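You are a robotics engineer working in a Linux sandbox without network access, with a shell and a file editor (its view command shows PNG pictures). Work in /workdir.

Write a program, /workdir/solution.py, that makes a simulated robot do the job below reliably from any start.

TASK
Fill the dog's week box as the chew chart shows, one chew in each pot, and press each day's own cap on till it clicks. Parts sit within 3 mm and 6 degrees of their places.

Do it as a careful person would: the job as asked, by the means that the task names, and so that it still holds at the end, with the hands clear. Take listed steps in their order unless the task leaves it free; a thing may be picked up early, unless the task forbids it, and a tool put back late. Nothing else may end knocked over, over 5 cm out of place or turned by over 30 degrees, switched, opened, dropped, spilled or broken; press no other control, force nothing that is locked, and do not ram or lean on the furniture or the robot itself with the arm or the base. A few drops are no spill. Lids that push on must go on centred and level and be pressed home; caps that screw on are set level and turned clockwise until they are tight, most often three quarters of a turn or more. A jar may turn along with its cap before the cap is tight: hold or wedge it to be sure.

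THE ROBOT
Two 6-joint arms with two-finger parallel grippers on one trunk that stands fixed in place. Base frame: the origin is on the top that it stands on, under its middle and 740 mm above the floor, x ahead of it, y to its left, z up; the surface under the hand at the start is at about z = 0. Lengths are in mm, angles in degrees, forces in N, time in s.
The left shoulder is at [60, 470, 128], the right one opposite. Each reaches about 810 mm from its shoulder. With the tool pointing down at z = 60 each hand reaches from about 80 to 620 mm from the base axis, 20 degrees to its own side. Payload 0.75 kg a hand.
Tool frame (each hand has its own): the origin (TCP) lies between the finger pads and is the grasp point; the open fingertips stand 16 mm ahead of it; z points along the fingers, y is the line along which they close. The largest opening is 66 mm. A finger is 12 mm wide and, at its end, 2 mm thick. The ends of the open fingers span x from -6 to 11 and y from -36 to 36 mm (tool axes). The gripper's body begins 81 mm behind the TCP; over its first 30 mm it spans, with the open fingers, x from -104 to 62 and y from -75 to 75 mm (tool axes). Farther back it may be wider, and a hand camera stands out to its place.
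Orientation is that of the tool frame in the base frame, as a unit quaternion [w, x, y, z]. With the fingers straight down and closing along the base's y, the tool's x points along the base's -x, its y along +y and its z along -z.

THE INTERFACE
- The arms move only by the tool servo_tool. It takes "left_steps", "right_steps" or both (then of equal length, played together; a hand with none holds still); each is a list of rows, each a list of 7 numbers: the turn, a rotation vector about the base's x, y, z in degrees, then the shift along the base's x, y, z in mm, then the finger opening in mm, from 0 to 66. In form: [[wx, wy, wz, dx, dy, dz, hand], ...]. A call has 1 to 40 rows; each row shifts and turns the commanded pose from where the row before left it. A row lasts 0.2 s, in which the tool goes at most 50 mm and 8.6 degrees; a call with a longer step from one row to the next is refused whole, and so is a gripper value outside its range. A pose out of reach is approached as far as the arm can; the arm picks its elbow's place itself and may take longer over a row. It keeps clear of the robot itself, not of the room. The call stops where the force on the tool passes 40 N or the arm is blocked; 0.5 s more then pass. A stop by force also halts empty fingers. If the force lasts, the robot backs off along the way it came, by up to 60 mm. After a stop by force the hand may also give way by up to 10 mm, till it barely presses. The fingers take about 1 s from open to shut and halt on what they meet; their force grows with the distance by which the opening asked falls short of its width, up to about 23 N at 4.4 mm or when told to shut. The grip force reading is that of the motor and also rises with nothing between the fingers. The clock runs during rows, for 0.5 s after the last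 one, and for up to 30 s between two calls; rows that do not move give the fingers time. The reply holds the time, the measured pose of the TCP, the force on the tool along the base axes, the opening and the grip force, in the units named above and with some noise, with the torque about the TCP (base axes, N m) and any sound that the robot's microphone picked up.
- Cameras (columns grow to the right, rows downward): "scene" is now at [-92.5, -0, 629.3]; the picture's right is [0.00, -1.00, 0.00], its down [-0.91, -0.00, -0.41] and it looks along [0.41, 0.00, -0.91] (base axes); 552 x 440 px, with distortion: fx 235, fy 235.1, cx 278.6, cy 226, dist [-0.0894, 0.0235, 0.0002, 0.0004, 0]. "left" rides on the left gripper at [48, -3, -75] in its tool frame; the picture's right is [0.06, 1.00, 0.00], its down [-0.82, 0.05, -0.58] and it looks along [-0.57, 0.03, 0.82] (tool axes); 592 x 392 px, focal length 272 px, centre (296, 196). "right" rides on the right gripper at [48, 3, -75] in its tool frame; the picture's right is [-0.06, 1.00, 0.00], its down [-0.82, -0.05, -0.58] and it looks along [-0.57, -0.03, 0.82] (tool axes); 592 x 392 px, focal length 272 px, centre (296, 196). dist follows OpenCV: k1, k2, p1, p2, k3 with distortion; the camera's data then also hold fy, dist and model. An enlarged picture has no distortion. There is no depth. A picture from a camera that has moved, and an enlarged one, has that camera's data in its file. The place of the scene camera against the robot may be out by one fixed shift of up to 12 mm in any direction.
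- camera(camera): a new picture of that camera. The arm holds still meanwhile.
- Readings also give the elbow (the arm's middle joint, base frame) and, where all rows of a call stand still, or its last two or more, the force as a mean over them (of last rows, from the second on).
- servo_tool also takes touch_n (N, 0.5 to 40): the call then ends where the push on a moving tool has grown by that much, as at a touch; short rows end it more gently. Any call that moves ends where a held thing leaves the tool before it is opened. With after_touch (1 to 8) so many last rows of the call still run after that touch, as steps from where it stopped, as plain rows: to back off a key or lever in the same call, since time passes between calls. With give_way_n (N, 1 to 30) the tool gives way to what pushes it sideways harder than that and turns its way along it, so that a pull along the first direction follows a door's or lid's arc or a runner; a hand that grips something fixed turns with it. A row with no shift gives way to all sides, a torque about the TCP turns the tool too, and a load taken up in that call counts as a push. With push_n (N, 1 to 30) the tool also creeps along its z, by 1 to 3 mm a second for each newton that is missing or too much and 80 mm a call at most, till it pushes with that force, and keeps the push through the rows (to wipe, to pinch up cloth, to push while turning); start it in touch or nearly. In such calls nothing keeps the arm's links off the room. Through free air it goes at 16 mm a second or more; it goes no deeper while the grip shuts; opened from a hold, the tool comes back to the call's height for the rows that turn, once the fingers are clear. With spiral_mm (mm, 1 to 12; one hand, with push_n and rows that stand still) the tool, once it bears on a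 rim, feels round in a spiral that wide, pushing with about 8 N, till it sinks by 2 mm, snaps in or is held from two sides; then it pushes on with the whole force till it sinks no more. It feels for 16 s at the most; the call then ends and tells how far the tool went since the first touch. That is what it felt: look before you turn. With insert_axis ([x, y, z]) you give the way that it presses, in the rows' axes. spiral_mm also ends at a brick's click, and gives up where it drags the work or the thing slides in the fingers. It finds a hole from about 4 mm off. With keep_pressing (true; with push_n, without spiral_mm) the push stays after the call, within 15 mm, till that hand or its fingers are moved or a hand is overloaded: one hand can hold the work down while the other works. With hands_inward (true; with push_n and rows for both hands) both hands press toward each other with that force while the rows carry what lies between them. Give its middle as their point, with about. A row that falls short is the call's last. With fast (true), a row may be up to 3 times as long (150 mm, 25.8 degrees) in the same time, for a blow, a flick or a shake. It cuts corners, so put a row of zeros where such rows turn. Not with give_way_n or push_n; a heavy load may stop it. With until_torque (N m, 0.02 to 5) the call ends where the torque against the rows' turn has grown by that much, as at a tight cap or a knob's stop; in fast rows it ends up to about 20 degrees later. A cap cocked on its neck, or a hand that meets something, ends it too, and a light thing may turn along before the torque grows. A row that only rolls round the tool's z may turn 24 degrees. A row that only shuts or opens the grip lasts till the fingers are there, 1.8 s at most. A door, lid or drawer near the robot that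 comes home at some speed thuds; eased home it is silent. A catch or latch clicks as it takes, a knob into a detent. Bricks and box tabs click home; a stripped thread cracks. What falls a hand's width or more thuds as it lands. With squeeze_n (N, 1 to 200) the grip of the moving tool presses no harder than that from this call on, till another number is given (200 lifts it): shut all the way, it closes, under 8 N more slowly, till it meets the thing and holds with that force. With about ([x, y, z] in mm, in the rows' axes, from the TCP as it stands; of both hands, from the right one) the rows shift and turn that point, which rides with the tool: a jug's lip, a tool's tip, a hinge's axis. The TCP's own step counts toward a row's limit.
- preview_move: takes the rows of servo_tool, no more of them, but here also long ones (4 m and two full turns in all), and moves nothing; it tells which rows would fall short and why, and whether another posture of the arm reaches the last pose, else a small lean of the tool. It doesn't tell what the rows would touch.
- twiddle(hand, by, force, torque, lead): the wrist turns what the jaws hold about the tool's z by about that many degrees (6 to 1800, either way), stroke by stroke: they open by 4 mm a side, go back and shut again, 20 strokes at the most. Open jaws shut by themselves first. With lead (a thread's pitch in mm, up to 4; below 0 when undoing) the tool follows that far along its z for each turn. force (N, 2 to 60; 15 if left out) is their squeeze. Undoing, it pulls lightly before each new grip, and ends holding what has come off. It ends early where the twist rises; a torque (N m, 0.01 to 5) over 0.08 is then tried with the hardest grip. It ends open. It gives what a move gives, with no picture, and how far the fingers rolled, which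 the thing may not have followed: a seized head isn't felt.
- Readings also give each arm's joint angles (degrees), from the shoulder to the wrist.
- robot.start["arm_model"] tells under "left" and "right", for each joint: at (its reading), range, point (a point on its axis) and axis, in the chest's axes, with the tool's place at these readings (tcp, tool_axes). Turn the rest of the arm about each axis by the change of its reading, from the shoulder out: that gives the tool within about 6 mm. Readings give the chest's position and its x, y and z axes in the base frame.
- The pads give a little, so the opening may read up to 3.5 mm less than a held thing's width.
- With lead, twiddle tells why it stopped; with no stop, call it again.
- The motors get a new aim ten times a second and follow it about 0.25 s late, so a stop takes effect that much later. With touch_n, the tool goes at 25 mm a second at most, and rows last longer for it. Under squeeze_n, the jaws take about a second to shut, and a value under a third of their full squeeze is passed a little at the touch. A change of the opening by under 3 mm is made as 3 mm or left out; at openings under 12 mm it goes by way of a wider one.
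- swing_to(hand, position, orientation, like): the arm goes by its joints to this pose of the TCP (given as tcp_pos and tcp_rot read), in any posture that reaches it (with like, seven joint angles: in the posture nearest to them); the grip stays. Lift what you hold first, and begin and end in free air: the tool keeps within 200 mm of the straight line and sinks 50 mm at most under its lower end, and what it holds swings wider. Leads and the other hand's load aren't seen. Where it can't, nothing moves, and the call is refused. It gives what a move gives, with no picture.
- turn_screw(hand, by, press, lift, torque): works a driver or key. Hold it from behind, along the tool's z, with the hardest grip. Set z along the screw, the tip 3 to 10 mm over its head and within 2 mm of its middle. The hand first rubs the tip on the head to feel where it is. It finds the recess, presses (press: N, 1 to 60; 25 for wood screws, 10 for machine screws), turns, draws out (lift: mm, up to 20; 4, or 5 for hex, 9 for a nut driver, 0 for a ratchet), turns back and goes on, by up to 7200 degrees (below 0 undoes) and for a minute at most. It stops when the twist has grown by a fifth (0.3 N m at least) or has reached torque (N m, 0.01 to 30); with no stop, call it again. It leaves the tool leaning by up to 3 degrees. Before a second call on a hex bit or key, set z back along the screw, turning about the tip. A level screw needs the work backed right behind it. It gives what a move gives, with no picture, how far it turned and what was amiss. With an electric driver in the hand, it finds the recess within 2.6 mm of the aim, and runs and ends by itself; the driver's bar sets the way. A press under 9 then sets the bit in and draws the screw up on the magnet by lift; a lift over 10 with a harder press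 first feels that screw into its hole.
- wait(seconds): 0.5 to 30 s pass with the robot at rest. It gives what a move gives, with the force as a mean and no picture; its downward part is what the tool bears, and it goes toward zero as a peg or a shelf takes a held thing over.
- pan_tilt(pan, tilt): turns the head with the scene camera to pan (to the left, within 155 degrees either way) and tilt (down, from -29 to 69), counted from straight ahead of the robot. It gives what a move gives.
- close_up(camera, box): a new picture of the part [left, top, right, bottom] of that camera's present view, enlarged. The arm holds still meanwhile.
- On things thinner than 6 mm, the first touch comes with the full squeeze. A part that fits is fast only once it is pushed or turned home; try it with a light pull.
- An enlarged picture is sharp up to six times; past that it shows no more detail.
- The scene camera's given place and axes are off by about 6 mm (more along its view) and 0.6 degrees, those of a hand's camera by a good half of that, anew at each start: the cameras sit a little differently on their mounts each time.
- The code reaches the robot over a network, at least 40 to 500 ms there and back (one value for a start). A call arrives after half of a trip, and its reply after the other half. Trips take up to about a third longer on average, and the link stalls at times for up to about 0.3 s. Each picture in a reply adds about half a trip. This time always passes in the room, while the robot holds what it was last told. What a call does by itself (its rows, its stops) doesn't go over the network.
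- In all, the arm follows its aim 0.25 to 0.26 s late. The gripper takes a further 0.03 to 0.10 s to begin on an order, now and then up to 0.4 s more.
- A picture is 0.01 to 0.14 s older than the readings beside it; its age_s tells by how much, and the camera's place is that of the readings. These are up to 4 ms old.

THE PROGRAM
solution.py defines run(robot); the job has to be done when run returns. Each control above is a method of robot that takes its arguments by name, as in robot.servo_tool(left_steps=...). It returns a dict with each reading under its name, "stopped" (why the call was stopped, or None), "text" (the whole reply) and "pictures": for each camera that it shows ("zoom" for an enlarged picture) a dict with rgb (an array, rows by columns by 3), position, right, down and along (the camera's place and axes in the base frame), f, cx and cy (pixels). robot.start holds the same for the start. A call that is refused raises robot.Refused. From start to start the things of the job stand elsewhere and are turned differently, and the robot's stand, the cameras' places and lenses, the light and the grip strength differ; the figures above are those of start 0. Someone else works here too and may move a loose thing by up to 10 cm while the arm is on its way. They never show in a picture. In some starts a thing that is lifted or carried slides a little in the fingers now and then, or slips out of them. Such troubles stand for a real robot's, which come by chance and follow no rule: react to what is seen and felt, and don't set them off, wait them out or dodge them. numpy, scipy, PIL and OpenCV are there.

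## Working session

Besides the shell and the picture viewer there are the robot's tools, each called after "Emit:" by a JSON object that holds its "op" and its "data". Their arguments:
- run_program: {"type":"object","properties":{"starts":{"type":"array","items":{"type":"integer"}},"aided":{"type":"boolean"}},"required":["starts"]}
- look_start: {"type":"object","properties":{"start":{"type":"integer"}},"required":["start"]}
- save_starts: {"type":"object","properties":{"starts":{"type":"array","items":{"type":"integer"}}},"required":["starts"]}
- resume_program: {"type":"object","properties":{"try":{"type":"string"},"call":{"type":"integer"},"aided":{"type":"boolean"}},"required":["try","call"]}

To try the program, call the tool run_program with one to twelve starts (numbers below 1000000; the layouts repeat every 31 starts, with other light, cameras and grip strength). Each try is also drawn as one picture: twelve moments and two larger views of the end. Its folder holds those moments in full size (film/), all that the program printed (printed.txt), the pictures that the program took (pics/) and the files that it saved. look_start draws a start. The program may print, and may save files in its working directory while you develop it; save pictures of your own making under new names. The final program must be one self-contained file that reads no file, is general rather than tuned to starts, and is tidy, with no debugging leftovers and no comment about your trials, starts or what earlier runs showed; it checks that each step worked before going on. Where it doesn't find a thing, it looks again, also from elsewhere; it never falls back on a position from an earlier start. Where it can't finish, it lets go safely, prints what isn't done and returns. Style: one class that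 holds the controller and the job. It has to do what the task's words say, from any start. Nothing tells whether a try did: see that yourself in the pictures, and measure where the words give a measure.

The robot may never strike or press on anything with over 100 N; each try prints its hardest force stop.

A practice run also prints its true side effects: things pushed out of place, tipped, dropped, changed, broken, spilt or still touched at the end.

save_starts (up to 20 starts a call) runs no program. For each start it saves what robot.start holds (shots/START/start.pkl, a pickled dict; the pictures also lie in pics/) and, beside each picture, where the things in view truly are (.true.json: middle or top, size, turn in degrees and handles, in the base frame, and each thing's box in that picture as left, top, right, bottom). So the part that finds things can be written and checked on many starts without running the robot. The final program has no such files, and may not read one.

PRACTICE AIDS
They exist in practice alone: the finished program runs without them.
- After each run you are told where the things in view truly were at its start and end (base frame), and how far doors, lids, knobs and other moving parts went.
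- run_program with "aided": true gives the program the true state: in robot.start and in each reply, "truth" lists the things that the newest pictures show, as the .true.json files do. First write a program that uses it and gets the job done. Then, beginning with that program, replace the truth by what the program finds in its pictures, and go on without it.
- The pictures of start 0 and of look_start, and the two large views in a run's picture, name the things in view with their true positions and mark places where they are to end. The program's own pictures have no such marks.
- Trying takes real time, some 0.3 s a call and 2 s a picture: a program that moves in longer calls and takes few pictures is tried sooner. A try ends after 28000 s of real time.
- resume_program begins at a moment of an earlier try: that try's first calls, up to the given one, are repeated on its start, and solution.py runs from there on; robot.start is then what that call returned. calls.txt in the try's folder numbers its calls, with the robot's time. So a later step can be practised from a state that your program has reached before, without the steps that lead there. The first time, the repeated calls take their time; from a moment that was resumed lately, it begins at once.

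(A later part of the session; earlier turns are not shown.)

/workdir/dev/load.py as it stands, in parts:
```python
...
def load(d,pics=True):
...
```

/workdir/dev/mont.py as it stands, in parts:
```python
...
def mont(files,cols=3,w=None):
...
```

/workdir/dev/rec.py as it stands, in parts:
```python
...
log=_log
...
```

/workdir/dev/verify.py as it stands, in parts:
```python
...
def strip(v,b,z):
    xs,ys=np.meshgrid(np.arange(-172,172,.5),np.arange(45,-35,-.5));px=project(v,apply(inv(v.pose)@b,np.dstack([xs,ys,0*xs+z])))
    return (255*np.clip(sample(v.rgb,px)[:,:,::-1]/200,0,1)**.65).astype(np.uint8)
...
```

Emit:
{"op": "run_program", "data": {"starts": [224,225,228,229,230,231,232,39,56,59], "aided": true}}

```text
start 224: the program ran to its end; ended at 2505 s after 1420 calls; force stops 0; side effects: none; picture: runs/027_start224/film.png
truly, at the start (base frame, mm): week box middle [252.0, -60.0, 18.0], turned 80.0 degrees; flea chew middle [290.0, 297.0, 12.0], turned -95.0 degrees; joint chew middle [324.0, 266.0, 12.0], turned -70.0 degrees; skin chew middle [293.0, 352.0, 12.0], turned -45.0 degrees; joint chew middle [328.0, 322.0, 12.0], turned -20.0 degrees; joint chew middle [359.0, 241.0, 12.0], turned 5.0 degrees; skin chew middle [283.0, 242.0, 12.0], turned 30.0 degrees; joint chew middle [369.0, 340.0, 12.0], turned 55.0 degrees; sunday cap middle [412.0, -552.0, 8.0], turned -17.0 degrees; monday cap middle [435.0, -429.0, 8.0], turned -13.0 degrees; tuesday cap middle [115.0, -66.0, 8.0], turned -150.0 degrees; wednesday cap middle [285.0, -420.0, 8.0], turned 116.0 degrees; thursday cap middle [382.0, -195.0, 8.0], turned 149.0 degrees; friday cap middle [385.0, -89.0, 8.0], turned 161.0 degrees; saturday cap middle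 [79.0, -299.0, 8.0], turned 141.0 degrees; chew chart middle [536.0, -85.0, 133.0], turned -89.0 degrees
truly, at the end (base frame, mm): week box middle [252.0, -60.0, 18.0], turned 80.0 degrees; flea chew middle [290.0, 300.0, 12.0], turned -98.0 degrees; joint chew middle [324.0, 266.0, 12.0], turned -70.0 degrees; skin chew middle [293.0, 354.0, 12.0], turned -57.0 degrees; joint chew middle [328.0, 322.0, 12.0], turned -20.0 degrees; joint chew middle [359.0, 241.0, 12.0], turned 5.0 degrees; skin chew middle [283.0, 242.0, 12.0], turned 30.0 degrees; joint chew middle [374.0, 349.0, 12.0], turned 53.0 degrees; sunday cap middle [412.0, -552.0, 8.0], turned -17.0 degrees; monday cap middle [435.0, -429.0, 8.0], turned -13.0 degrees; tuesday cap middle [115.0, -66.0, 8.0], turned -150.0 degrees; wednesday cap middle [285.0, -420.0, 8.0], turned 116.0 degrees; thursday cap middle [382.0, -195.0, 8.0], turned 149.0 degrees; friday cap middle [385.0, -89.0, 8.0], turned 161.0 degrees; saturday cap middle [79.0, -299.0, 8.0], turned 141.0 degrees; chew dish middle [326.0, 294.0, 6.0], turned -95.0 degrees

start 225: the program ran to its end; ended at 2568 s after 1433 calls; force stops 0; side effects: none; picture: runs/027_start225/film.png
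truly, at the start (base frame, mm): week box middle [284.0, -73.0, 18.0], turned -95.0 degrees; flea chew middle [227.0, 224.0, 12.0], turned -72.0 degrees; joint chew middle [271.0, 209.0, 12.0], turned -47.0 degrees; skin chew middle [208.0, 275.0, 12.0], turned -22.0 degrees; joint chew middle [252.0, 262.0, 12.0], turned 3.0 degrees; joint chew middle [313.0, 200.0, 12.0], turned 28.0 degrees; skin chew middle [243.0, 171.0, 12.0], turned 53.0 degrees; joint chew middle [282.0, 295.0, 12.0], turned 78.0 degrees; sunday cap middle [159.0, 56.0, 8.0], turned 94.0 degrees; monday cap middle [405.0, -116.0, 8.0], turned 171.0 degrees; tuesday cap middle [269.0, -340.0, 8.0], turned 49.0 degrees; wednesday cap middle [407.0, -248.0, 8.0], turned 89.0 degrees; thursday cap middle [111.0, -251.0, 8.0], turned 114.0 degrees; friday cap middle [479.0, -396.0, 8.0], turned -113.0 degrees; saturday cap middle [161.0, -90.0, 8.0], turned -134.0 degrees; chew dish middle [261.0, 235.0, 6.0], turned -72.0 degrees
truly, at the end (base frame, mm): week box middle [284.0, -73.0, 18.0], turned -95.0 degrees; flea chew middle [230.0, 227.0, 12.0], turned -72.0 degrees; joint chew middle [271.0, 209.0, 12.0], turned -47.0 degrees; skin chew middle [212.0, 274.0, 12.0], turned -26.0 degrees; joint chew middle [252.0, 262.0, 12.0], turned 3.0 degrees; joint chew middle [324.0, 200.0, 12.0], turned 23.0 degrees; skin chew middle [243.0, 171.0, 12.0], turned 53.0 degrees; joint chew middle [282.0, 295.0, 12.0], turned 78.0 degrees; sunday cap middle [159.0, 56.0, 8.0], turned 94.0 degrees; monday cap middle [405.0, -116.0, 8.0], turned 171.0 degrees; tuesday cap middle [269.0, -340.0, 8.0], turned 49.0 degrees; wednesday cap middle [407.0, -248.0, 8.0], turned 89.0 degrees; thursday cap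 middle [111.0, -251.0, 8.0], turned 114.0 degrees; friday cap middle [479.0, -396.0, 8.0], turned -113.0 degrees; saturday cap middle [161.0, -90.0, 8.0], turned -134.0 degrees; chew dish middle [261.0, 235.0, 6.0], turned -72.0 degrees

start 228: the program ran to its end; ended at 2596 s after 1360 calls; force stops 0; side effects: none; picture: runs/027_start228/film.png
truly, at the start (base frame, mm): week box middle [283.0, 198.0, 18.0], turned 171.0 degrees; flea chew middle [295.0, 447.0, 12.0], turned -73.0 degrees; joint chew middle [338.0, 431.0, 12.0], turned -48.0 degrees; skin chew middle [277.0, 499.0, 12.0], turned -23.0 degrees; joint chew middle [321.0, 484.0, 12.0], turned 2.0 degrees; joint chew middle [380.0, 421.0, 12.0], turned 27.0 degrees; skin chew middle [309.0, 394.0, 12.0], turned 52.0 degrees; joint chew middle [352.0, 517.0, 12.0], turned 77.0 degrees; sunday cap middle [328.0, -237.0, 8.0], turned 129.0 degrees; monday cap middle [257.0, -157.0, 8.0], turned -141.0 degrees; tuesday cap middle [244.0, 14.0, 8.0], turned -48.0 degrees; wednesday cap middle [93.0, -246.0, 8.0], turned 163.0 degrees; thursday cap middle [417.0, 50.0, 8.0], turned -82.0 degrees; friday cap middle [566.0, -200.0, 8.0], turned 140.0 degrees; saturday cap middle [461.0, -102.0, 8.0], turned -143.0 degrees; chew dish middle [329.0, 458.0, 6.0], turned -73.0 degrees
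truly, at the end (base frame, mm): week box middle [283.0, 198.0, 18.0], turned 171.0 degrees; flea chew middle [296.0, 449.0, 12.0], turned -80.0 degrees; joint chew middle [338.0, 431.0, 12.0], turned -48.0 degrees; skin chew middle [277.0, 499.0, 12.0], turned -23.0 degrees; joint chew middle [321.0, 484.0, 12.0], turned 2.0 degrees; joint chew middle [382.0, 422.0, 12.0], turned 21.0 degrees; skin chew middle [311.0, 401.0, 12.0], turned 41.0 degrees; joint chew middle [345.0, 530.0, 12.0], turned 84.0 degrees; sunday cap middle [328.0, -237.0, 8.0], turned 129.0 degrees; monday cap middle [257.0, -157.0, 8.0], turned -141.0 degrees; tuesday cap middle [244.0, 14.0, 8.0], turned -48.0 degrees; wednesday cap middle [93.0, -246.0, 8.0], turned 163.0 degrees; thursday cap middle [417.0, 50.0, 8.0], turned -82.0 degrees; friday cap middle [566.0, -200.0, 8.0], turned 140.0 degrees; saturday cap middle [461.0, -102.0, 8.0], turned -143.0 degrees; chew dish middle [329.0, 458.0, 6.0], turned -73.0 degrees

start 229: the program ran to its end; ended at 2535 s after 1222 calls; force stops 0; side effects: wb chew6 broken; picture: runs/027_start229/film.png
truly, at the start (base frame, mm): week box middle [394.0, -124.0, 18.0], turned 86.0 degrees; flea chew middle [158.0, 299.0, 12.0], turned -126.0 degrees; joint chew middle [171.0, 255.0, 12.0], turned -101.0 degrees; skin chew middle [189.0, 345.0, 12.0], turned -76.0 degrees; joint chew middle [203.0, 301.0, 12.0], turned -51.0 degrees; joint chew middle [188.0, 215.0, 12.0], turned -26.0 degrees; skin chew middle [124.0, 256.0, 12.0], turned -1.0 degrees; joint chew middle [248.0, 296.0, 12.0], turned 24.0 degrees; sunday cap middle [245.0, -48.0, 8.0], turned -37.0 degrees; monday cap middle [591.0, -301.0, 8.0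], turned 150.0 degrees; tuesday cap middle [255.0, -193.0, 8.0], turned -131.0 degrees; wednesday cap middle [434.0, -351.0, 8.0], turned 133.0 degrees; thursday cap middle [256.0, -342.0, 8.0], turned -56.0 degrees; friday cap middle [182.0, -132.0, 8.0], turned -107.0 degrees; saturday cap middle [104.0, -342.0, 8.0], turned -4.0 degrees; chew dish middle [187.0, 278.0, 6.0], turned -126.0 degrees
truly, at the end (base frame, mm): week box middle [394.0, -124.0, 18.0], turned 86.0 degrees; flea chew middle [160.0, 302.0, 12.0], turned -123.0 degrees; joint chew middle [171.0, 255.0, 12.0], turned -101.0 degrees; skin chew middle [188.0, 345.0, 12.0], turned -76.0 degrees; joint chew middle [203.0, 301.0, 12.0], turned -51.0 degrees; joint chew middle [206.0, 230.0, 12.0], turned -24.0 degrees; skin chew middle [137.0, 264.0, 12.0], turned -15.0 degrees; joint chew middle [248.0, 296.0, 12.0], turned 24.0 degrees; sunday cap middle [245.0, -48.0, 8.0], turned -37.0 degrees; monday cap middle [591.0, -301.0, 8.0], turned 150.0 degrees; tuesday cap middle [255.0, -193.0, 8.0], turned -131.0 degrees; wednesday cap middle [434.0, -351.0, 8.0], turned 133.0 degrees; thursday cap middle [256.0, -342.0, 8.0], turned -56.0 degrees; friday cap middle [182.0, -132.0, 8.0], turned -107.0 degrees; saturday cap middle [104.0, -342.0, 8.0], turned -4.0 degrees; chew dish middle [187.0, 278.0, 6.0], turned -126.0 degrees

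start 230: the program ran to its end; ended at 2566 s after 1271 calls; force stops 0; side effects: none; picture: runs/027_start230/film.png
truly, at the start (base frame, mm): week box middle [332.0, -46.0, 18.0], turned 101.0 degrees; flea chew middle [146.0, 282.0, 12.0], turned -99.0 degrees; joint chew middle [178.0, 249.0, 12.0], turned -74.0 degrees; skin chew middle [152.0, 337.0, 12.0], turned -49.0 degrees; joint chew middle [186.0, 304.0, 12.0], turned -24.0 degrees; joint chew middle [212.0, 222.0, 12.0], turned 1.0 degrees; skin chew middle [136.0, 228.0, 12.0], turned 26.0 degrees; joint chew middle [228.0, 320.0, 12.0], turned 51.0 degrees; sunday cap middle [29.0, -336.0, 8.0], turned -6.0 degrees; monday cap middle [202.0, -363.0, 8.0], turned -5.0 degrees; tuesday cap middle [175.0, -113.0, 8.0], turned -16.0 degrees; wednesday cap middle [486.0, -404.0, 8.0], turned -80.0 degrees; thursday cap middle [276.0, -318.0, 8.0], turned 5.0 degrees; friday cap middle [347.0, -302.0, 8.0], turned 175.0 degrees; saturday cap middle [387.0, -460.0, 8.0], turned -160.0 degrees; chew chart middle [591.0, 30.0, 133.0], turned -105.0 degrees
truly, at the end (base frame, mm): week box middle [332.0, -46.0, 18.0], turned 101.0 degrees; flea chew middle [151.0, 286.0, 12.0], turned -101.0 degrees; joint chew middle [178.0, 249.0, 12.0], turned -74.0 degrees; skin chew middle [152.0, 337.0, 12.0], turned -49.0 degrees; joint chew middle [187.0, 334.0, 12.0], turned -22.0 degrees; joint chew middle [217.0, 228.0, 12.0], turned 8.0 degrees; skin chew middle [140.0, 233.0, 12.0], turned 10.0 degrees; joint chew middle [229.0, 327.0, 12.0], turned 52.0 degrees; sunday cap middle [29.0, -336.0, 8.0], turned -6.0 degrees; monday cap middle [202.0, -363.0, 8.0], turned -5.0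 degrees; tuesday cap middle [175.0, -113.0, 8.0], turned -16.0 degrees; wednesday cap middle [486.0, -404.0, 8.0], turned -80.0 degrees; thursday cap middle [276.0, -318.0, 8.0], turned 5.0 degrees; friday cap middle [347.0, -302.0, 8.0], turned 175.0 degrees; saturday cap middle [387.0, -460.0, 8.0], turned -160.0 degrees; chew dish middle [182.0, 277.0, 6.0], turned -99.0 degrees

start 231: the program ran to its end; ended at 2534 s after 1305 calls; force stops 0; side effects: none; picture: runs/027_start231/film.png
truly, at the start (base frame, mm): week box middle [328.0, -33.0, 18.0], turned -93.0 degrees; flea chew middle [205.0, 302.0, 12.0], turned -118.0 degrees; joint chew middle [224.0, 260.0, 12.0], turned -93.0 degrees; skin chew middle [229.0, 352.0, 12.0], turned -68.0 degrees; joint chew middle [250.0, 310.0, 12.0], turned -43.0 degrees; joint chew middle [246.0, 223.0, 12.0], turned -18.0 degrees; skin chew middle [177.0, 255.0, 12.0], turned 7.0 degrees; joint chew middle [295.0, 311.0, 12.0], turned 32.0 degrees; sunday cap middle [461.0, 0.0, 8.0], turned 170.0 degrees; monday cap middle [248.0, -414.0, 8.0], turned 59.0 degrees; tuesday cap middle [329.0, -371.0, 8.0], turned 160.0 degrees; wednesday cap middle [402.0, -324.0, 8.0], turned 46.0 degrees; thursday cap middle [163.0, -22.0, 8.0], turned -75.0 degrees; friday cap middle [459.0, -138.0, 8.0], turned 28.0 degrees; saturday cap middle [301.0, -267.0, 8.0], turned -131.0 degrees; chew dish middle [237.0, 285.0, 6.0], turned -118.0 degrees
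truly, at the end (base frame, mm): week box middle [328.0, -33.0, 18.0], turned -93.0 degrees; flea chew middle [208.0, 304.0, 12.0], turned -122.0 degrees; joint chew middle [224.0, 260.0, 12.0], turned -93.0 degrees; skin chew middle [229.0, 352.0, 12.0], turned -68.0 degrees; joint chew middle [250.0, 310.0, 12.0], turned -43.0 degrees; joint chew middle [254.0, 227.0, 12.0], turned -22.0 degrees; skin chew middle [182.0, 257.0, 12.0], turned -7.0 degrees; joint chew middle [296.0, 318.0, 12.0], turned 37.0 degrees; sunday cap middle [461.0, 0.0, 8.0], turned 170.0 degrees; monday cap middle [248.0, -414.0, 8.0], turned 59.0 degrees; tuesday cap middle [329.0, -371.0, 8.0], turned 160.0 degrees; wednesday cap middle [402.0, -324.0, 8.0], turned 46.0 degrees; thursday cap middle [163.0, -22.0, 8.0], turned -75.0 degrees; friday cap middle [459.0, -138.0, 8.0], turned 28.0 degrees; saturday cap middle [301.0, -267.0, 8.0], turned -131.0 degrees; chew dish middle [237.0, 285.0, 6.0], turned -118.0 degrees

start 232: the program ran to its end; ended at 2504 s after 1346 calls; force stops 0; side effects: none; picture: runs/027_start232/film.png
truly, at the start (base frame, mm): week box middle [330.0, -37.0, 18.0], turned 91.0 degrees; flea chew middle [171.0, 274.0, 12.0], turned -81.0 degrees; joint chew middle [212.0, 252.0, 12.0], turned -56.0 degrees; skin chew middle [160.0, 328.0, 12.0], turned -31.0 degrees; joint chew middle [202.0, 307.0, 12.0], turned -6.0 degrees; joint chew middle [252.0, 237.0, 12.0], turned 19.0 degrees; skin chew middle [178.0, 219.0, 12.0], turned 44.0 degrees; joint chew middle [237.0, 335.0, 12.0], turned 69.0 degrees; sunday cap middle [206.0, 64.0, 8.0], turned -7.0 degrees; monday cap middle [290.0, -381.0, 8.0], turned -175.0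 degrees; tuesday cap middle [169.0, -374.0, 8.0], turned -146.0 degrees; wednesday cap middle [167.0, -558.0, 8.0], turned 23.0 degrees; thursday cap middle [170.0, -37.0, 8.0], turned 171.0 degrees; friday cap middle [580.0, -309.0, 8.0], turned 20.0 degrees; saturday cap middle [184.0, -126.0, 8.0], turned 50.0 degrees; chew dish middle [207.0, 280.0, 6.0], turned -81.0 degrees
truly, at the end (base frame, mm): week box middle [330.0, -37.0, 18.0], turned 91.0 degrees; flea chew middle [169.0, 276.0, 12.0], turned -84.0 degrees; joint chew middle [212.0, 252.0, 12.0], turned -56.0 degrees; skin chew middle [160.0, 328.0, 12.0], turned -31.0 degrees; joint chew middle [202.0, 307.0, 12.0], turned -6.0 degrees; joint chew middle [247.0, 230.0, 12.0], turned 22.0 degrees; skin chew middle [181.0, 223.0, 12.0], turned 36.0 degrees; joint chew middle [237.0, 336.0, 12.0], turned 69.0 degrees; sunday cap middle [206.0, 64.0, 8.0], turned -7.0 degrees; monday cap middle [290.0, -381.0, 8.0], turned -175.0 degrees; tuesday cap middle [169.0, -374.0, 8.0], turned -146.0 degrees; wednesday cap middle [167.0, -558.0, 8.0], turned 23.0 degrees; thursday cap middle [170.0, -37.0, 8.0], turned 171.0 degrees; friday cap middle [580.0, -309.0, 8.0], turned 20.0 degrees; saturday cap middle [184.0, -126.0, 8.0], turned 50.0 degrees; chew dish middle [207.0, 280.0, 6.0], turned -81.0 degrees

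start 39: the program ran to its end; ended at 2556 s after 1371 calls; force stops 0; side effects: none; picture: runs/027_start39/film.png
truly, at the start (base frame, mm): week box middle [284.0, -73.0, 18.0], turned -95.0 degrees; flea chew middle [227.0, 224.0, 12.0], turned -72.0 degrees; joint chew middle [271.0, 209.0, 12.0], turned -47.0 degrees; skin chew middle [208.0, 275.0, 12.0], turned -22.0 degrees; joint chew middle [252.0, 262.0, 12.0], turned 3.0 degrees; joint chew middle [313.0, 200.0, 12.0], turned 28.0 degrees; skin chew middle [243.0, 171.0, 12.0], turned 53.0 degrees; joint chew middle [282.0, 295.0, 12.0], turned 78.0 degrees; sunday cap middle [159.0, 56.0, 8.0], turned 94.0 degrees; monday cap middle [405.0, -116.0, 8.0], turned 171.0 degrees; tuesday cap middle [269.0, -340.0, 8.0], turned 49.0 degrees; wednesday cap middle [407.0, -248.0, 8.0], turned 89.0 degrees; thursday cap middle [111.0, -251.0, 8.0], turned 114.0 degrees; friday cap middle [479.0, -396.0, 8.0], turned -113.0 degrees; saturday cap middle [161.0, -90.0, 8.0], turned -134.0 degrees; chew dish middle [261.0, 235.0, 6.0], turned -72.0 degrees
truly, at the end (base frame, mm): week box middle [284.0, -73.0, 18.0], turned -95.0 degrees; flea chew middle [227.0, 228.0, 12.0], turned -72.0 degrees; joint chew middle [271.0, 209.0, 12.0], turned -47.0 degrees; skin chew middle [208.0, 276.0, 12.0], turned -5.0 degrees; joint chew middle [252.0, 262.0, 12.0], turned 3.0 degrees; joint chew middle [305.0, 173.0, 12.0], turned 22.0 degrees; skin chew middle [243.0, 171.0, 12.0], turned 53.0 degrees; joint chew middle [283.0, 295.0, 12.0], turned 78.0 degrees; sunday cap middle [159.0, 56.0, 8.0], turned 94.0 degrees; monday cap middle [405.0, -116.0, 8.0], turned 171.0 degrees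; tuesday cap middle [269.0, -340.0, 8.0], turned 49.0 degrees; wednesday cap middle [407.0, -248.0, 8.0], turned 89.0 degrees; thursday cap middle [111.0, -251.0, 8.0], turned 114.0 degrees; friday cap middle [479.0, -396.0, 8.0], turned -113.0 degrees; saturday cap middle [161.0, -90.0, 8.0], turned -134.0 degrees; chew dish middle [261.0, 235.0, 6.0], turned -72.0 degrees

start 56: the program ran to its end; ended at 2535 s after 1271 calls; force stops 0; side effects: none; picture: runs/027_start56/film.png
truly, at the start (base frame, mm): week box middle [336.0, -32.0, 18.0], turned -91.0 degrees; flea chew middle [154.0, 171.0, 12.0], turned -93.0 degrees; joint chew middle [189.0, 140.0, 12.0], turned -68.0 degrees; skin chew middle [155.0, 226.0, 12.0], turned -43.0 degrees; joint chew middle [191.0, 196.0, 12.0], turned -18.0 degrees; joint chew middle [225.0, 116.0, 12.0], turned 7.0 degrees; skin chew middle [149.0, 116.0, 12.0], turned 32.0 degrees; joint chew middle [232.0, 216.0, 12.0], turned 57.0 degrees; sunday cap middle [259.0, -504.0, 8.0], turned -134.0 degrees; monday cap middle [236.0, -272.0, 8.0], turned 170.0 degrees; tuesday cap middle [181.0, -33.0, 8.0], turned -149.0 degrees; wednesday cap middle [377.0, -396.0, 8.0], turned 126.0 degrees; thursday cap middle [243.0, -138.0, 8.0], turned -108.0 degrees; friday cap middle [372.0, -276.0, 8.0], turned 32.0 degrees; saturday cap middle [80.0, -89.0, 8.0], turned -39.0 degrees; chew chart middle [559.0, 45.0, 133.0], turned -107.0 degrees
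truly, at the end (base frame, mm): week box middle [336.0, -32.0, 18.0], turned -91.0 degrees; flea chew middle [143.0, 151.0, 12.0], turned -106.0 degrees; joint chew middle [189.0, 141.0, 12.0], turned -68.0 degrees; skin chew middle [155.0, 226.0, 12.0], turned -43.0 degrees; joint chew middle [192.0, 197.0, 12.0], turned -18.0 degrees; joint chew middle [219.0, 106.0, 12.0], turned 6.0 degrees; skin chew middle [149.0, 117.0, 12.0], turned 43.0 degrees; joint chew middle [232.0, 216.0, 12.0], turned 57.0 degrees; sunday cap middle [259.0, -504.0, 8.0], turned -134.0 degrees; monday cap middle [236.0, -272.0, 8.0], turned 170.0 degrees; tuesday cap middle [181.0, -33.0, 8.0], turned -149.0 degrees; thursday cap middle [243.0, -138.0, 8.0], turned -108.0 degrees; saturday cap middle [80.0, -89.0, 8.0], turned -39.0 degrees; chew dish middle [190.0, 169.0, 6.0], turned -93.0 degrees; chew chart middle [559.0, 45.0, 133.0], turned -107.0 degrees

start 59: the program ran to its end; ended at 2610 s after 1378 calls; force stops 0; side effects: none; picture: runs/027_start59/film.png
truly, at the start (base frame, mm): week box middle [330.0, -23.0, 18.0], turned -89.0 degrees; flea chew middle [185.0, 303.0, 12.0], turned -116.0 degrees; joint chew middle [205.0, 261.0, 12.0], turned -91.0 degrees; skin chew middle [207.0, 353.0, 12.0], turned -66.0 degrees; joint chew middle [229.0, 312.0, 12.0], turned -41.0 degrees; joint chew middle [228.0, 225.0, 12.0], turned -16.0 degrees; skin chew middle [158.0, 255.0, 12.0], turned 9.0 degrees; joint chew middle [274.0, 314.0, 12.0], turned 34.0 degrees; sunday cap middle [204.0, 53.0, 8.0], turned 102.0 degrees; monday cap middle [430.0, -451.0, 8.0], turned 161.0 degrees; tuesday cap middle [330.0, -295.0, 8.0], turned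 161.0 degrees; wednesday cap middle [75.0, -298.0, 8.0], turned 110.0 degrees; thursday cap middle [232.0, -215.0, 8.0], turned 9.0 degrees; friday cap middle [457.0, -210.0, 8.0], turned 63.0 degrees; saturday cap middle [59.0, -159.0, 8.0], turned -133.0 degrees; chew chart middle [613.0, 17.0, 133.0], turned -90.0 degrees
truly, at the end (base frame, mm): week box middle [330.0, -23.0, 18.0], turned -89.0 degrees; flea chew middle [179.0, 299.0, 12.0], turned -125.0 degrees; joint chew middle [205.0, 261.0, 12.0], turned -91.0 degrees; skin chew middle [205.0, 343.0, 12.0], turned -67.0 degrees; joint chew middle [229.0, 312.0, 12.0], turned -41.0 degrees; joint chew middle [214.0, 213.0, 12.0], turned -26.0 degrees; skin chew middle [158.0, 255.0, 12.0], turned 9.0 degrees; joint chew middle [274.0, 314.0, 12.0], turned 34.0 degrees; sunday cap middle [204.0, 53.0, 8.0], turned 102.0 degrees; monday cap middle [430.0, -451.0, 8.0], turned 161.0 degrees; tuesday cap middle [330.0, -295.0, 8.0], turned 161.0 degrees; wednesday cap middle [75.0, -298.0, 8.0], turned 110.0 degrees; thursday cap middle [232.0, -215.0, 8.0], turned 9.0 degrees; friday cap middle [457.0, -210.0, 8.0], turned 63.0 degrees; saturday cap middle [59.0, -159.0, 8.0], turned -133.0 degrees; chew dish middle [217.0, 287.0, 6.0], turned -116.0 degrees
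```

```bash
cd /workdir && cp final_b.py solution.py && df -h . | tail -1 && cat > dev/rel3.py <<'E'
import sys,numpy as np
np.set_printoptions(precision=2,suppress=True,linewidth=200)
R=[]
for d in sys.argv[1:]:
    for l in open(d+'/dev.txt'):
        if 'TROUBLE' in l or 'CRASH' in l or 'SOUND' in l: print(d,l.strip())
        if ' REL ' in l:
            p=l.split()[2:];R.append((p[0],p[1],p[2],d,*map(float,p[3:])))
names=list(dict.fromkeys(r[0] for r in R))
def line(tag,X):
    if not len(X): return
    ok=X[:,4]<20;Y=X[ok]
    print(f'{tag:14s} n {len(X):3d} top {(~ok).sum()} mean',Y[:,:3].mean(0),'sd',Y[:,:2].std(0),'|y|',np.percentile(np.abs(Y[:,1]),[50,75,90,100]),'>2:',(np.abs(Y[:,1])>2.3).sum(),'w',Y[:,5].mean().round(1),'gap',(Y[:,6]-Y[:,5]).mean().round(1),'f',Y[:,8].mean().round(1),'tilt',Y[:,3].mean().round(1),Y[:,3].max())
for m in names: line(m,np.array([r[4:] for r in R if r[0]==m]))
for m in names:
    for a in('left','right'): line(m+' '+a,np.array([r[4:] for r in R if r[0]==m and r[2]==a]))
for m in names: print(m,{k:np.array([r[5] for r in R if r[0]==m and r[1]==k]).std().round(2) for k in('joint','flea','skin')})
E
python3 dev/rel3.py runs/027_start*
```

```text
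/dev/vda        252G   16G   66G  19% /
runs/027_start229 [968] TROUBLE hard the skin chew is not where it was
runs/027_start229 [1046] TROUBLE low the fingers do not get down beside the skin chew
runs/027_start229 [1198] TROUBLE low the fingers do not get down beside the skin chew
runs/027_start232 [710] TROUBLE high8 the joint chew is not where it was
runs/027_start39 [964] TROUBLE high12 the skin chew is not where it was
runs/027_start39 [976] TROUBLE high8 the skin chew is not where it was
runs/027_start39 [1014] TROUBLE low the fingers do not get down beside the skin chew
runs/027_start39 [1082] TROUBLE hard the skin chew is not where it was
runs/027_start39 [1156] TROUBLE low the fingers do not get down beside the skin chew
runs/027_start39 [1274] TROUBLE base8 the left arm stopped: stopped in row 7 (left hand): the held thing left the tool; the commanded pose is now the measured one
runs/027_start56 [1245] TROUBLE low the fingers do not get down beside the skin chew
base           n  95 top 0 mean [  0.07   0.09 -16.64] sd [0.37 0.85] |y| [0.   0.86 1.41 3.1 ] >2: 1 w 16.4 gap 5.0 f 3.9 tilt 0.3 5.0
soft           n  92 top 0 mean [  0.01   0.18 -16.39] sd [0.41 0.8 ] |y| [0.   0.7  1.37 2.99] >2: 2 w 16.5 gap 5.0 f 3.1 tilt 0.3 7.0
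ramp           n  92 top 0 mean [  0.16   0.07 -16.41] sd [0.43 0.82] |y| [0.   0.71 1.12 3.6 ] >2: 2 w 16.4 gap 2.9 f 3.9 tilt 0.2 5.0
hard           n  88 top 0 mean [ -0.05   0.11 -16.61] sd [0.25 0.91] |y| [0.   0.86 1.38 4.46] >2: 2 w 16.2 gap 5.0 f 4.8 tilt 0.3 4.0
high12         n  88 top 0 mean [  0.03   0.1  -12.5 ] sd [0.32 0.59] |y| [0.   0.14 0.98 3.1 ] >2: 1 w 16.3 gap 5.0 f 4.0 tilt 0.3 4.0
high8          n  86 top 0 mean [ 0.03  0.01 -8.73] sd [0.44 0.54] |y| [0.   0.   0.96 1.93] >2: 0 w 16.3 gap 5.0 f 3.9 tilt 0.2 4.0
base8          n  87 top 0 mean [-0.02  0.12 -8.7 ] sd [0.36 0.53] |y| [0.   0.71 0.98 1.39] >2: 0 w 16.3 gap 5.0 f 3.9 tilt 0.3 4.0
low            n  80 top 0 mean [ -0.01   0.22 -21.34] sd [0.49 1.33] |y| [0.   1.   2.29 5.35] >2: 8 w 16.3 gap 5.0 f 3.9 tilt 0.3 2.0
base left      n  88 top 0 mean [  0.07   0.09 -16.59] sd [0.38 0.87] |y| [0.   0.86 1.57 3.1 ] >2: 1 w 16.4 gap 5.0 f 3.9 tilt 0.3 5.0
base right     n   7 top 0 mean [  0.04   0.   -17.29] sd [0.09 0.53] |y| [0.   0.48 0.98 1.  ] >2: 0 w 16.2 gap 5.0 f 3.8 tilt 0.0 0.0
soft left      n  86 top 0 mean [ -0.     0.19 -16.37] sd [0.41 0.82] |y| [0.   0.71 1.4  2.99] >2: 2 w 16.5 gap 5.0 f 3.1 tilt 0.3 7.0
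soft right     n   6 top 0 mean [  0.17   0.   -16.67] sd [0.37 0.  ] |y| [0. 0. 0. 0.] >2: 0 w 16.5 gap 4.9 f 3.2 tilt 0.2 1.0
ramp left      n  86 top 0 mean [  0.16   0.08 -16.4 ] sd [0.44 0.85] |y| [0.   0.83 1.25 3.6 ] >2: 2 w 16.4 gap 2.9 f 3.9 tilt 0.2 5.0
ramp right     n   6 top 0 mean [  0.17   0.   -16.67] sd [0.37 0.  ] |y| [0. 0. 0. 0.] >2: 0 w 16.2 gap 3.0 f 4.4 tilt 0.0 0.0
hard left      n  82 top 0 mean [ -0.06   0.1  -16.54] sd [0.26 0.92] |y| [0.   0.87 1.37 4.46] >2: 2 w 16.2 gap 5.0 f 4.8 tilt 0.3 4.0
hard right     n   6 top 0 mean [  0.     0.33 -17.67] sd [0.   0.75] |y| [0. 0. 1. 2.] >2: 0 w 15.9 gap 5.0 f 5.0 tilt 0.2 1.0
high12 left    n  82 top 0 mean [  0.02   0.11 -12.48] sd [0.31 0.59] |y| [0.   0.   0.97 3.1 ] >2: 1 w 16.3 gap 5.0 f 4.0 tilt 0.3 4.0
high12 right   n   6 top 0 mean [  0.14  -0.01 -12.83] sd [0.39 0.57] |y| [0.05 0.76 0.99 1.  ] >2: 0 w 16.2 gap 5.0 f 3.6 tilt 0.0 0.0
high8 left     n  80 top 0 mean [ 0.01  0.02 -8.65] sd [0.39 0.55] |y| [0.   0.06 0.97 1.93] >2: 0 w 16.3 gap 5.0 f 3.9 tilt 0.2 4.0
high8 right    n   6 top 0 mean [ 0.33 -0.04 -9.83] sd [0.74 0.09] |y| [0.   0.   0.12 0.23] >2: 0 w 16.0 gap 4.9 f 4.6 tilt 0.3 1.0
base8 left     n  81 top 0 mean [-0.03  0.11 -8.69] sd [0.36 0.53] |y| [0.   0.71 0.97 1.39] >2: 0 w 16.3 gap 5.0 f 3.9 tilt 0.3 4.0
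base8 right    n   6 top 0 mean [ 0.17  0.33 -8.83] sd [0.37 0.47] |y| [0.   0.75 1.   1.  ] >2: 0 w 16.2 gap 5.0 f 3.4 tilt 0.3 1.0
low left       n  75 top 0 mean [ -0.02   0.09 -21.27] sd [0.47 1.24] |y| [0.   0.99 1.91 5.35] >2: 6 w 16.4 gap 5.0 f 3.8 tilt 0.3 2.0
low right      n   5 top 0 mean [  0.09   2.04 -22.4 ] sd [0.66 1.42] |y| [2.19 3.   3.6  4.  ] >2: 2 w 16.1 gap 4.9 f 4.2 tilt 0.2 1.0
base {'joint': np.float64(0.89), 'flea': np.float64(0.84), 'skin': np.float64(0.68)}
soft {'joint': np.float64(0.84), 'flea': np.float64(0.2), 'skin': np.float64(1.01)}
ramp {'joint': np.float64(0.97), 'flea': np.float64(0.43), 'skin': np.float64(0.66)}
hard {'joint': np.float64(1.11), 'flea': np.float64(0.66), 'skin': np.float64(0.38)}
high12 {'joint': np.float64(0.63), 'flea': np.float64(0.42), 'skin': np.float64(0.6)}
high8 {'joint': np.float64(0.51), 'flea': np.float64(0.53), 'skin': np.float64(0.55)}
base8 {'joint': np.float64(0.52), 'flea': np.float64(0.47), 'skin': np.float64(0.36)}
low {'joint': np.float64(1.5), 'flea': np.float64(1.17), 'skin': np.float64(0.74)}
```

```bash
cd /workdir && awk -F'[][]' '$2>=925 && $2<=1075' runs/027_start229/dev.txt | cut -c1-220; python3 - <<'E'
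import pickle,numpy as np
L=pickle.load(open('/workdir/runs/027_start229/log.pkl','rb'))
last=None
for n in range(900,len(L)):
    l=L[n];T=[t for t in l[2].get('truth',[]) if t['name']=='skin chew' and t['centre'][1]<300]
    if T:
        s=(T[0]['centre'],T[0]['size'],T[0]['yaw'],T[0]['tilt'],{k:v for k,v in T[0].items() if k not in('name','centre','size','yaw','tilt','foot_top_z','box')})
        if s!=last: print(n,s)
        last=s
    if l[0]=='servo_tool' and 'left_steps' in l[1] and (1035<n<1048 or 1188<n<1200): print('   ',n,l[2]['left_tcp_pos'],l[2]['left_force'],l[2]['left_gripper_width'],l[2]['left_grip_force'])
E
```

```text
[925] REL base skin left 0.0 0.0 -17.0 0 0 16.0 21.0 0.0 5.2 0.58 -0.11 2.83 0.11 25.79 0.01
[927] route 3 cost 0.4 least 0.0
[929] fit skin 1.0
[931] fit skin 1.0
[933] fit skin 1.0
[934] line_up [0.06 0.16]
[935] at grip [-0.11  0.25  0.68]
[938] fit skin 0.73
[944] REL soft skin left -0.03 1.0 -16.0 0 0 16.2 21.2 0.0 3.3 0.92 0.74 3.2 0.06 25.21 0.21
[946] route 7 cost 0.8 least 0.0
[948] fit skin 1.0
[950] fit skin 1.0
[952] fit skin 1.0
[953] line_up [ 0.48 -0.28]
[954] at grip [-0.05  0.24  0.71]
[957] fit skin 1.0
[962] REL ramp skin left -0.88 0.48 -17.0 0 0 16.5 19.5 -1.0 2.5 0.67 -0.07 2.96 0.13 25.36 -0.14
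[964] route 3 cost 0.4 least 0.0
[966] fit skin 0.53
[966] fit skin 0.55
[968] fit skin 0.48
[968] fit skin 0.48
[968] fit skin 0.48
[968] fit skin 0.5
[968] TROUBLE hard the skin chew is not where it was
[969] route 11 cost 1.6 least 0.0
[976] scene fit wood 0.69
[976] scene fit grey 0.64
[976] SURVEY box [ 386.14 -121.91] 85.99 pots ------- filled [] capped [] loose sun(237,-44) mon(579,-299) tue(246,-190) wed(422,-347) thu(245,-337) fri(173,-128) sat(94,-337) fle(156,307) ski(185,351) ski(121,263) joi(1
[976] route 11 cost 1.2 least 0.0
[978] sighted left [-0.4  -0.2  -0.2  -1.87  0.16  0.28] [1.36 8.14]
[978] route 2 cost 0.3 least 0.0
[980] fit skin 0.74
[980] fit skin 0.59
[982] fit skin 0.72
[982] fit skin 0.5
[984] fit skin 0.59
[984] fit skin 0.51
[985] line_up [-0.03 -0.35]
[987] at grip [-0.42  0.39  1.09]
[990] fit skin 0.76
[996] REL high12 skin left 0.8 1.83 -12.0 2 0 14.5 19.5 0.0 2.1 0.9 -0.93 2.61 0.41 28.64 -0.37
[998] route 4 cost 0.5 least 0.0
[1000] fit skin 0.97
[1002] fit skin 0.79
[1002] fit skin 0.55
[1004] fit skin 0.61
[1004] fit skin 0.52
[1005] line_up [ 0.35 -0.87]
[1006] at grip [-0.29 -0.1   0.98]
[1009] fit skin 0.72
[1014] REL high8 skin left 0.33 0.94 -8.0 3 0 14.0 19.0 0.0 3.5 0.95 -0.42 2.99 0.44 28.43 -0.29
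[1016] route 4 cost 0.5 least 0.1
[1018] fit skin 1.0
[1020] fit skin 0.78
[1020] fit skin 0.54
[1022] fit skin 0.64
[1022] fit skin 0.58
[1023] line_up [-0.38 -0.65]
[1026] at grip [ 0.54 -1.05  1.95]
[1029] fit skin 0.78
[1034] REL base8 skin left -0.26 0.97 -10.0 4 0 15.8 20.8 0.0 3.4 0.71 0.66 1.9 1.17 25.65 0.39
[1036] route 5 cost 0.6 least 0.0
[1038] fit skin 0.94
[1040] fit skin 0.76
[1040] fit skin 0.52
[1042] fit skin 0.62
[1042] fit skin 0.53
[1043] line_up [ 0.29 -0.17]
[1046] at grip [2.77 0.42 5.64]
[1046] TROUBLE low the fingers do not get down beside the skin chew
[1047] route 16 cost 1.8 least 0.0
[1054] scene fit wood 0.68
[1054] scene fit grey 0.64
[1054] SURVEY box [ 386.21 -121.92] 85.99 pots ------- filled [] capped [] loose sun(237,-44) mon(579,-299) tue(246,-190) wed(422,-347) thu(245,-337) fri(173,-128) sat(94,-337) fle(156,307) ski(185,351) ski(120,262) joi(
[1054] route 14 cost 1.5 least 0.0
[1056] fit skin 0.97
[1058] fit skin 0.79
[1058] fit skin 0.52
[1060] fit skin 0.65
[1060] fit skin 0.53
[1061] line_up [ 0.64 -0.89]
[1062] at grip [-0.49  0.43  0.53]
[1065] fit skin 0.78
[1070] REL base skin left 0.53 1.93 -15.0 3 0 14.0 19.0 0.0 4.0 0.44 -0.32 2.99 0.36 24.11 -0.06
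[1072] route 5 cost 0.6 least 0.0
[1074] fit skin 1.0
900 ([124.0, 256.0, 12.0], [19.0, 17.0, 16.0], -1.0, 0, {})
919 ([125.0, 255.0, 66.0], [19.0, 17.0, 16.0], -1.0, 1, {})
921 ([128.0, 253.0, 39.0], [19.0, 17.0, 16.0], -1.0, 2, {})
922 ([126.0, 258.0, 28.0], [19.0, 17.0, 16.0], -1.0, 0, {})
923 ([126.0, 258.0, 29.0], [19.0, 17.0, 16.0], -1.0, 0, {})
924 ([126.0, 258.0, 12.0], [19.0, 17.0, 16.0], -1.0, 0, {})
936 ([126.0, 257.0, 12.0], [19.0, 17.0, 16.0], -1.0, 0, {})
937 ([127.0, 256.0, 66.0], [19.0, 17.0, 16.0], -1.0, 1, {})
939 ([128.0, 253.0, 40.0], [19.0, 17.0, 16.0], -1.0, 3, {})
940 ([126.0, 258.0, 28.0], [19.0, 17.0, 16.0], -1.0, 1, {})
941 ([126.0, 257.0, 28.0], [19.0, 17.0, 16.0], -1.0, 1, {})
942 ([126.0, 257.0, 28.0], [19.0, 17.0, 16.0], -1.0, 0, {})
943 ([126.0, 258.0, 12.0], [19.0, 17.0, 16.0], -1.0, 0, {})
956 ([127.0, 256.0, 66.0], [19.0, 17.0, 16.0], 0.0, 1, {})
958 ([127.0, 253.0, 40.0], [19.0, 17.0, 16.0], -1.0, 3, {})
959 ([125.0, 257.0, 29.0], [19.0, 17.0, 16.0], -1.0, 0, {})
960 ([126.0, 257.0, 29.0], [19.0, 17.0, 16.0], -1.0, 0, {})
961 ([126.0, 258.0, 12.0], [19.0, 17.0, 16.0], -2.0, 0, {})
988 ([123.0, 257.0, 12.0], [19.0, 17.0, 16.0], -8.0, 3, {})
989 ([126.0, 254.0, 62.0], [19.0, 17.0, 16.0], -7.0, 3, {})
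991 ([125.0, 255.0, 35.0], [19.0, 17.0, 16.0], -8.0, 4, {})
992 ([124.0, 259.0, 25.0], [19.0, 17.0, 16.0], -8.0, 3, {})
993 ([123.0, 260.0, 24.0], [19.0, 17.0, 16.0], -8.0, 2, {})
995 ([125.0, 260.0, 12.0], [19.0, 17.0, 16.0], -8.0, 0, {})
1007 ([124.0, 260.0, 12.0], [19.0, 17.0, 16.0], -13.0, 3, {})
1008 ([126.0, 258.0, 62.0], [19.0, 17.0, 16.0], -12.0, 3, {})
1010 ([126.0, 254.0, 31.0], [19.0, 17.0, 16.0], -13.0, 4, {})
1011 ([124.0, 260.0, 20.0], [19.0, 17.0, 16.0], -13.0, 3, {})
1013 ([125.0, 260.0, 12.0], [19.0, 17.0, 16.0], -13.0, 0, {})
1027 ([125.0, 260.0, 14.0], [19.0, 17.0, 16.0], -13.0, 4, {})
1028 ([129.0, 258.0, 66.0], [19.0, 17.0, 16.0], -12.0, 4, {})
1029 ([129.0, 258.0, 66.0], [19.0, 17.0, 16.0], -13.0, 4, {})
1030 ([125.0, 252.0, 33.0], [19.0, 17.0, 16.0], -13.0, 3, {})
1031 ([123.0, 256.0, 22.0], [19.0, 17.0, 16.0], -13.0, 4, {})
1032 ([124.0, 256.0, 22.0], [19.0, 17.0, 16.0], -13.0, 4, {})
1033 ([124.0, 257.0, 12.0], [19.0, 17.0, 16.0], -13.0, 0, {})
    1036 [133.6, 244.6, 56.7] [-0.4, 1.0, 0.8] 35.8 0.1
    1037 [134.2, 251.1, 73.6] [-0.3, 0.8, 0.0] 35.8 0.0
    1039 [125.8, 250.4, 38.2] [-1.5, 1.3, -6.7] 35.8 0.0
    1041 [126.9, 251.2, 32.9] [1.1, -3.9, -4.8] 35.8 0.0
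    1043 [126.1, 246.6, 22.8] [2.0, -4.2, -4.0] 35.8 0.0
    1044 [125.8, 247.8, 20.4] [0.1, 3.2, 7.0] 35.5 0.0
    1045 [125.9, 247.8, 20.3] [0.5, -0.5, 8.8] 35.5 0.1
    1046 [125.9, 247.8, 20.3] [-1.2, 1.0, 12.4] 35.5 0.1
    1047 [130.6, 244.9, 86.8] [-2.5, 2.7, 0.7] 35.8 0.0
1063 ([122.0, 257.0, 12.0], [19.0, 17.0, 16.0], -17.0, 3, {})
1064 ([126.0, 254.0, 66.0], [19.0, 17.0, 16.0], -16.0, 4, {})
1066 ([129.0, 255.0, 38.0], [19.0, 17.0, 16.0], -17.0, 4, {})
1067 ([128.0, 259.0, 27.0], [19.0, 17.0, 16.0], -17.0, 3, {})
1069 ([130.0, 259.0, 12.0], [19.0, 17.0, 16.0], -17.0, 0, {})
1081 ([129.0, 258.0, 13.0], [19.0, 17.0, 16.0], -15.0, 6, {})
1082 ([133.0, 256.0, 66.0], [19.0, 17.0, 16.0], -15.0, 6, {})
1084 ([131.0, 251.0, 34.0], [19.0, 17.0, 16.0], -16.0, 6, {})
1085 ([129.0, 257.0, 22.0], [19.0, 17.0, 16.0], -16.0, 6, {})
1086 ([130.0, 256.0, 22.0], [19.0, 17.0, 16.0], -16.0, 7, {})
1088 ([132.0, 257.0, 12.0], [19.0, 17.0, 16.0], -17.0, 0, {})
1102 ([130.0, 256.0, 13.0], [19.0, 17.0, 16.0], -15.0, 5, {})
1103 ([134.0, 253.0, 65.0], [19.0, 17.0, 16.0], -15.0, 5, {})
1105 ([131.0, 252.0, 39.0], [19.0, 17.0, 16.0], -15.0, 3, {})
1106 ([130.0, 257.0, 26.0], [19.0, 17.0, 16.0], -15.0, 5, {})
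1107 ([130.0, 255.0, 30.0], [19.0, 17.0, 16.0], -15.0, 4, {})
1108 ([130.0, 257.0, 27.0], [19.0, 17.0, 16.0], -15.0, 5, {})
1110 ([130.0, 256.0, 12.0], [19.0, 17.0, 16.0], -14.0, 0, {})
1122 ([128.0, 256.0, 13.0], [19.0, 17.0, 16.0], -17.0, 4, {})
1123 ([132.0, 252.0, 66.0], [19.0, 17.0, 16.0], -16.0, 5, {})
1125 ([135.0, 256.0, 40.0], [19.0, 17.0, 16.0], -17.0, 5, {})
1126 ([133.0, 261.0, 27.0], [19.0, 17.0, 16.0], -17.0, 4, {})
1128 ([133.0, 261.0, 28.0], [19.0, 17.0, 16.0], -17.0, 4, {})
1129 ([134.0, 261.0, 12.0], [19.0, 17.0, 16.0], -17.0, 0, {})
1141 ([132.0, 261.0, 13.0], [19.0, 17.0, 16.0], -17.0, 3, {})
1142 ([135.0, 258.0, 62.0], [19.0, 17.0, 16.0], -16.0, 4, {})
1144 ([136.0, 257.0, 34.0], [19.0, 17.0, 16.0], -17.0, 5, {})
1145 ([135.0, 262.0, 23.0], [19.0, 17.0, 16.0], -17.0, 4, {})
1146 ([135.0, 262.0, 24.0], [19.0, 17.0, 16.0], -17.0, 4, {})
1147 ([136.0, 262.0, 12.0], [19.0, 17.0, 16.0], -17.0, 0, {})
1159 ([133.0, 261.0, 13.0], [19.0, 17.0, 16.0], -17.0, 4, {})
1160 ([137.0, 259.0, 63.0], [19.0, 17.0, 16.0], -16.0, 5, {})
1162 ([137.0, 258.0, 31.0], [19.0, 17.0, 16.0], -17.0, 5, {})
1163 ([135.0, 262.0, 21.0], [19.0, 17.0, 16.0], -17.0, 4, {})
1165 ([137.0, 262.0, 12.0], [19.0, 17.0, 16.0], -17.0, 0, {})
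1179 ([133.0, 262.0, 13.0], [19.0, 17.0, 16.0], -14.0, 4, {})
1180 ([137.0, 259.0, 65.0], [19.0, 17.0, 16.0], -13.0, 5, {})
1182 ([137.0, 259.0, 31.0], [19.0, 17.0, 16.0], -14.0, 5, {})
1183 ([136.0, 264.0, 21.0], [19.0, 17.0, 16.0], -14.0, 4, {})
1185 ([137.0, 264.0, 12.0], [19.0, 17.0, 16.0], -15.0, 0, {})
    1189 [143.3, 256.2, 70.7] [1.8, -5.0, -1.7] 36.0 0.1
    1191 [136.0, 256.7, 40.0] [0.0, -4.2, -1.7] 36.0 0.1
    1193 [139.1, 259.0, 33.2] [1.4, -4.1, -3.0] 36.0 0.2
    1195 [138.3, 253.5, 23.4] [2.1, -3.6, -3.3] 36.0 0.1
    1196 [138.0, 254.5, 20.8] [-1.9, 3.9, 7.9] 36.0 0.2
    1197 [138.0, 254.4, 20.8] [-0.6, 3.6, 7.3] 36.0 0.1
    1198 [138.0, 254.3, 20.7] [0.0, 1.5, 14.3] 35.8 0.1
    1199 [143.6, 251.6, 86.7] [0.9, 0.3, 2.1] 36.0 0.1
```

```bash
cd /workdir && cat dev/mont.py; ls runs/027_start229/fit_09[5-8]*; python3 - <<'E'
import sys;sys.path.insert(0,'dev')
import cv2,glob
from mont import mont
F=sorted(glob.glob('runs/027_start229/fit_095[0-9]*')+glob.glob('runs/027_start229/fit_096[0-9]*')+glob.glob('runs/027_start229/fit_098[0-9]*')+glob.glob('runs/027_start229/fit_100[0-4]*'))
cv2.imwrite('dev/m.png',mont([cv2.imread(f) for f in F[:20]],4,400))
E
```

```text
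import sys,cv2,numpy as np
def mont(files,cols=3,w=None):
    ims=[cv2.imread(f) if isinstance(f,str) else f for f in files]
    if w: ims=[cv2.resize(i,(w,int(i.shape[0]*w/i.shape[1])),interpolation=cv2.INTER_AREA) for i in ims]
    H=max(i.shape[0] for i in ims); W=max(i.shape[1] for i in ims)
    out=np.zeros((H*((len(ims)+cols-1)//cols),W*cols,3),np.uint8)
    for k,i in enumerate(ims):
        y,x=k//cols*H,k%cols*W
        out[y:y+i.shape[0],x:x+i.shape[1]]=i
        if isinstance(files[k],str): cv2.putText(out,files[k].split('/')[-1][:-4],(x+3,y+14),0,0.45,(0,255,255),1)
    return out
if __name__=='__main__':
    cols=int(sys.argv[1]); w=int(sys.argv[2]) or None
    cv2.imwrite('dev/m.png',mont(sys.argv[3:],cols,w))
runs/027_start229/fit_0950_0180.jpg
runs/027_start229/fit_0952_0181.jpg
runs/027_start229/fit_0957_0182.jpg
runs/027_start229/fit_0966_0183.jpg
runs/027_start229/fit_0966_0184.jpg
runs/027_start229/fit_0968_0185.jpg
runs/027_start229/fit_0968_0186.jpg
runs/027_start229/fit_0968_0187.jpg
runs/027_start229/fit_0968_0188.jpg
runs/027_start229/fit_0980_0191.jpg
runs/027_start229/fit_0980_0192.jpg
runs/027_start229/fit_0982_0193.jpg
runs/027_start229/fit_0982_0194.jpg
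runs/027_start229/fit_0984_0195.jpg
runs/027_start229/fit_0984_0196.jpg
```

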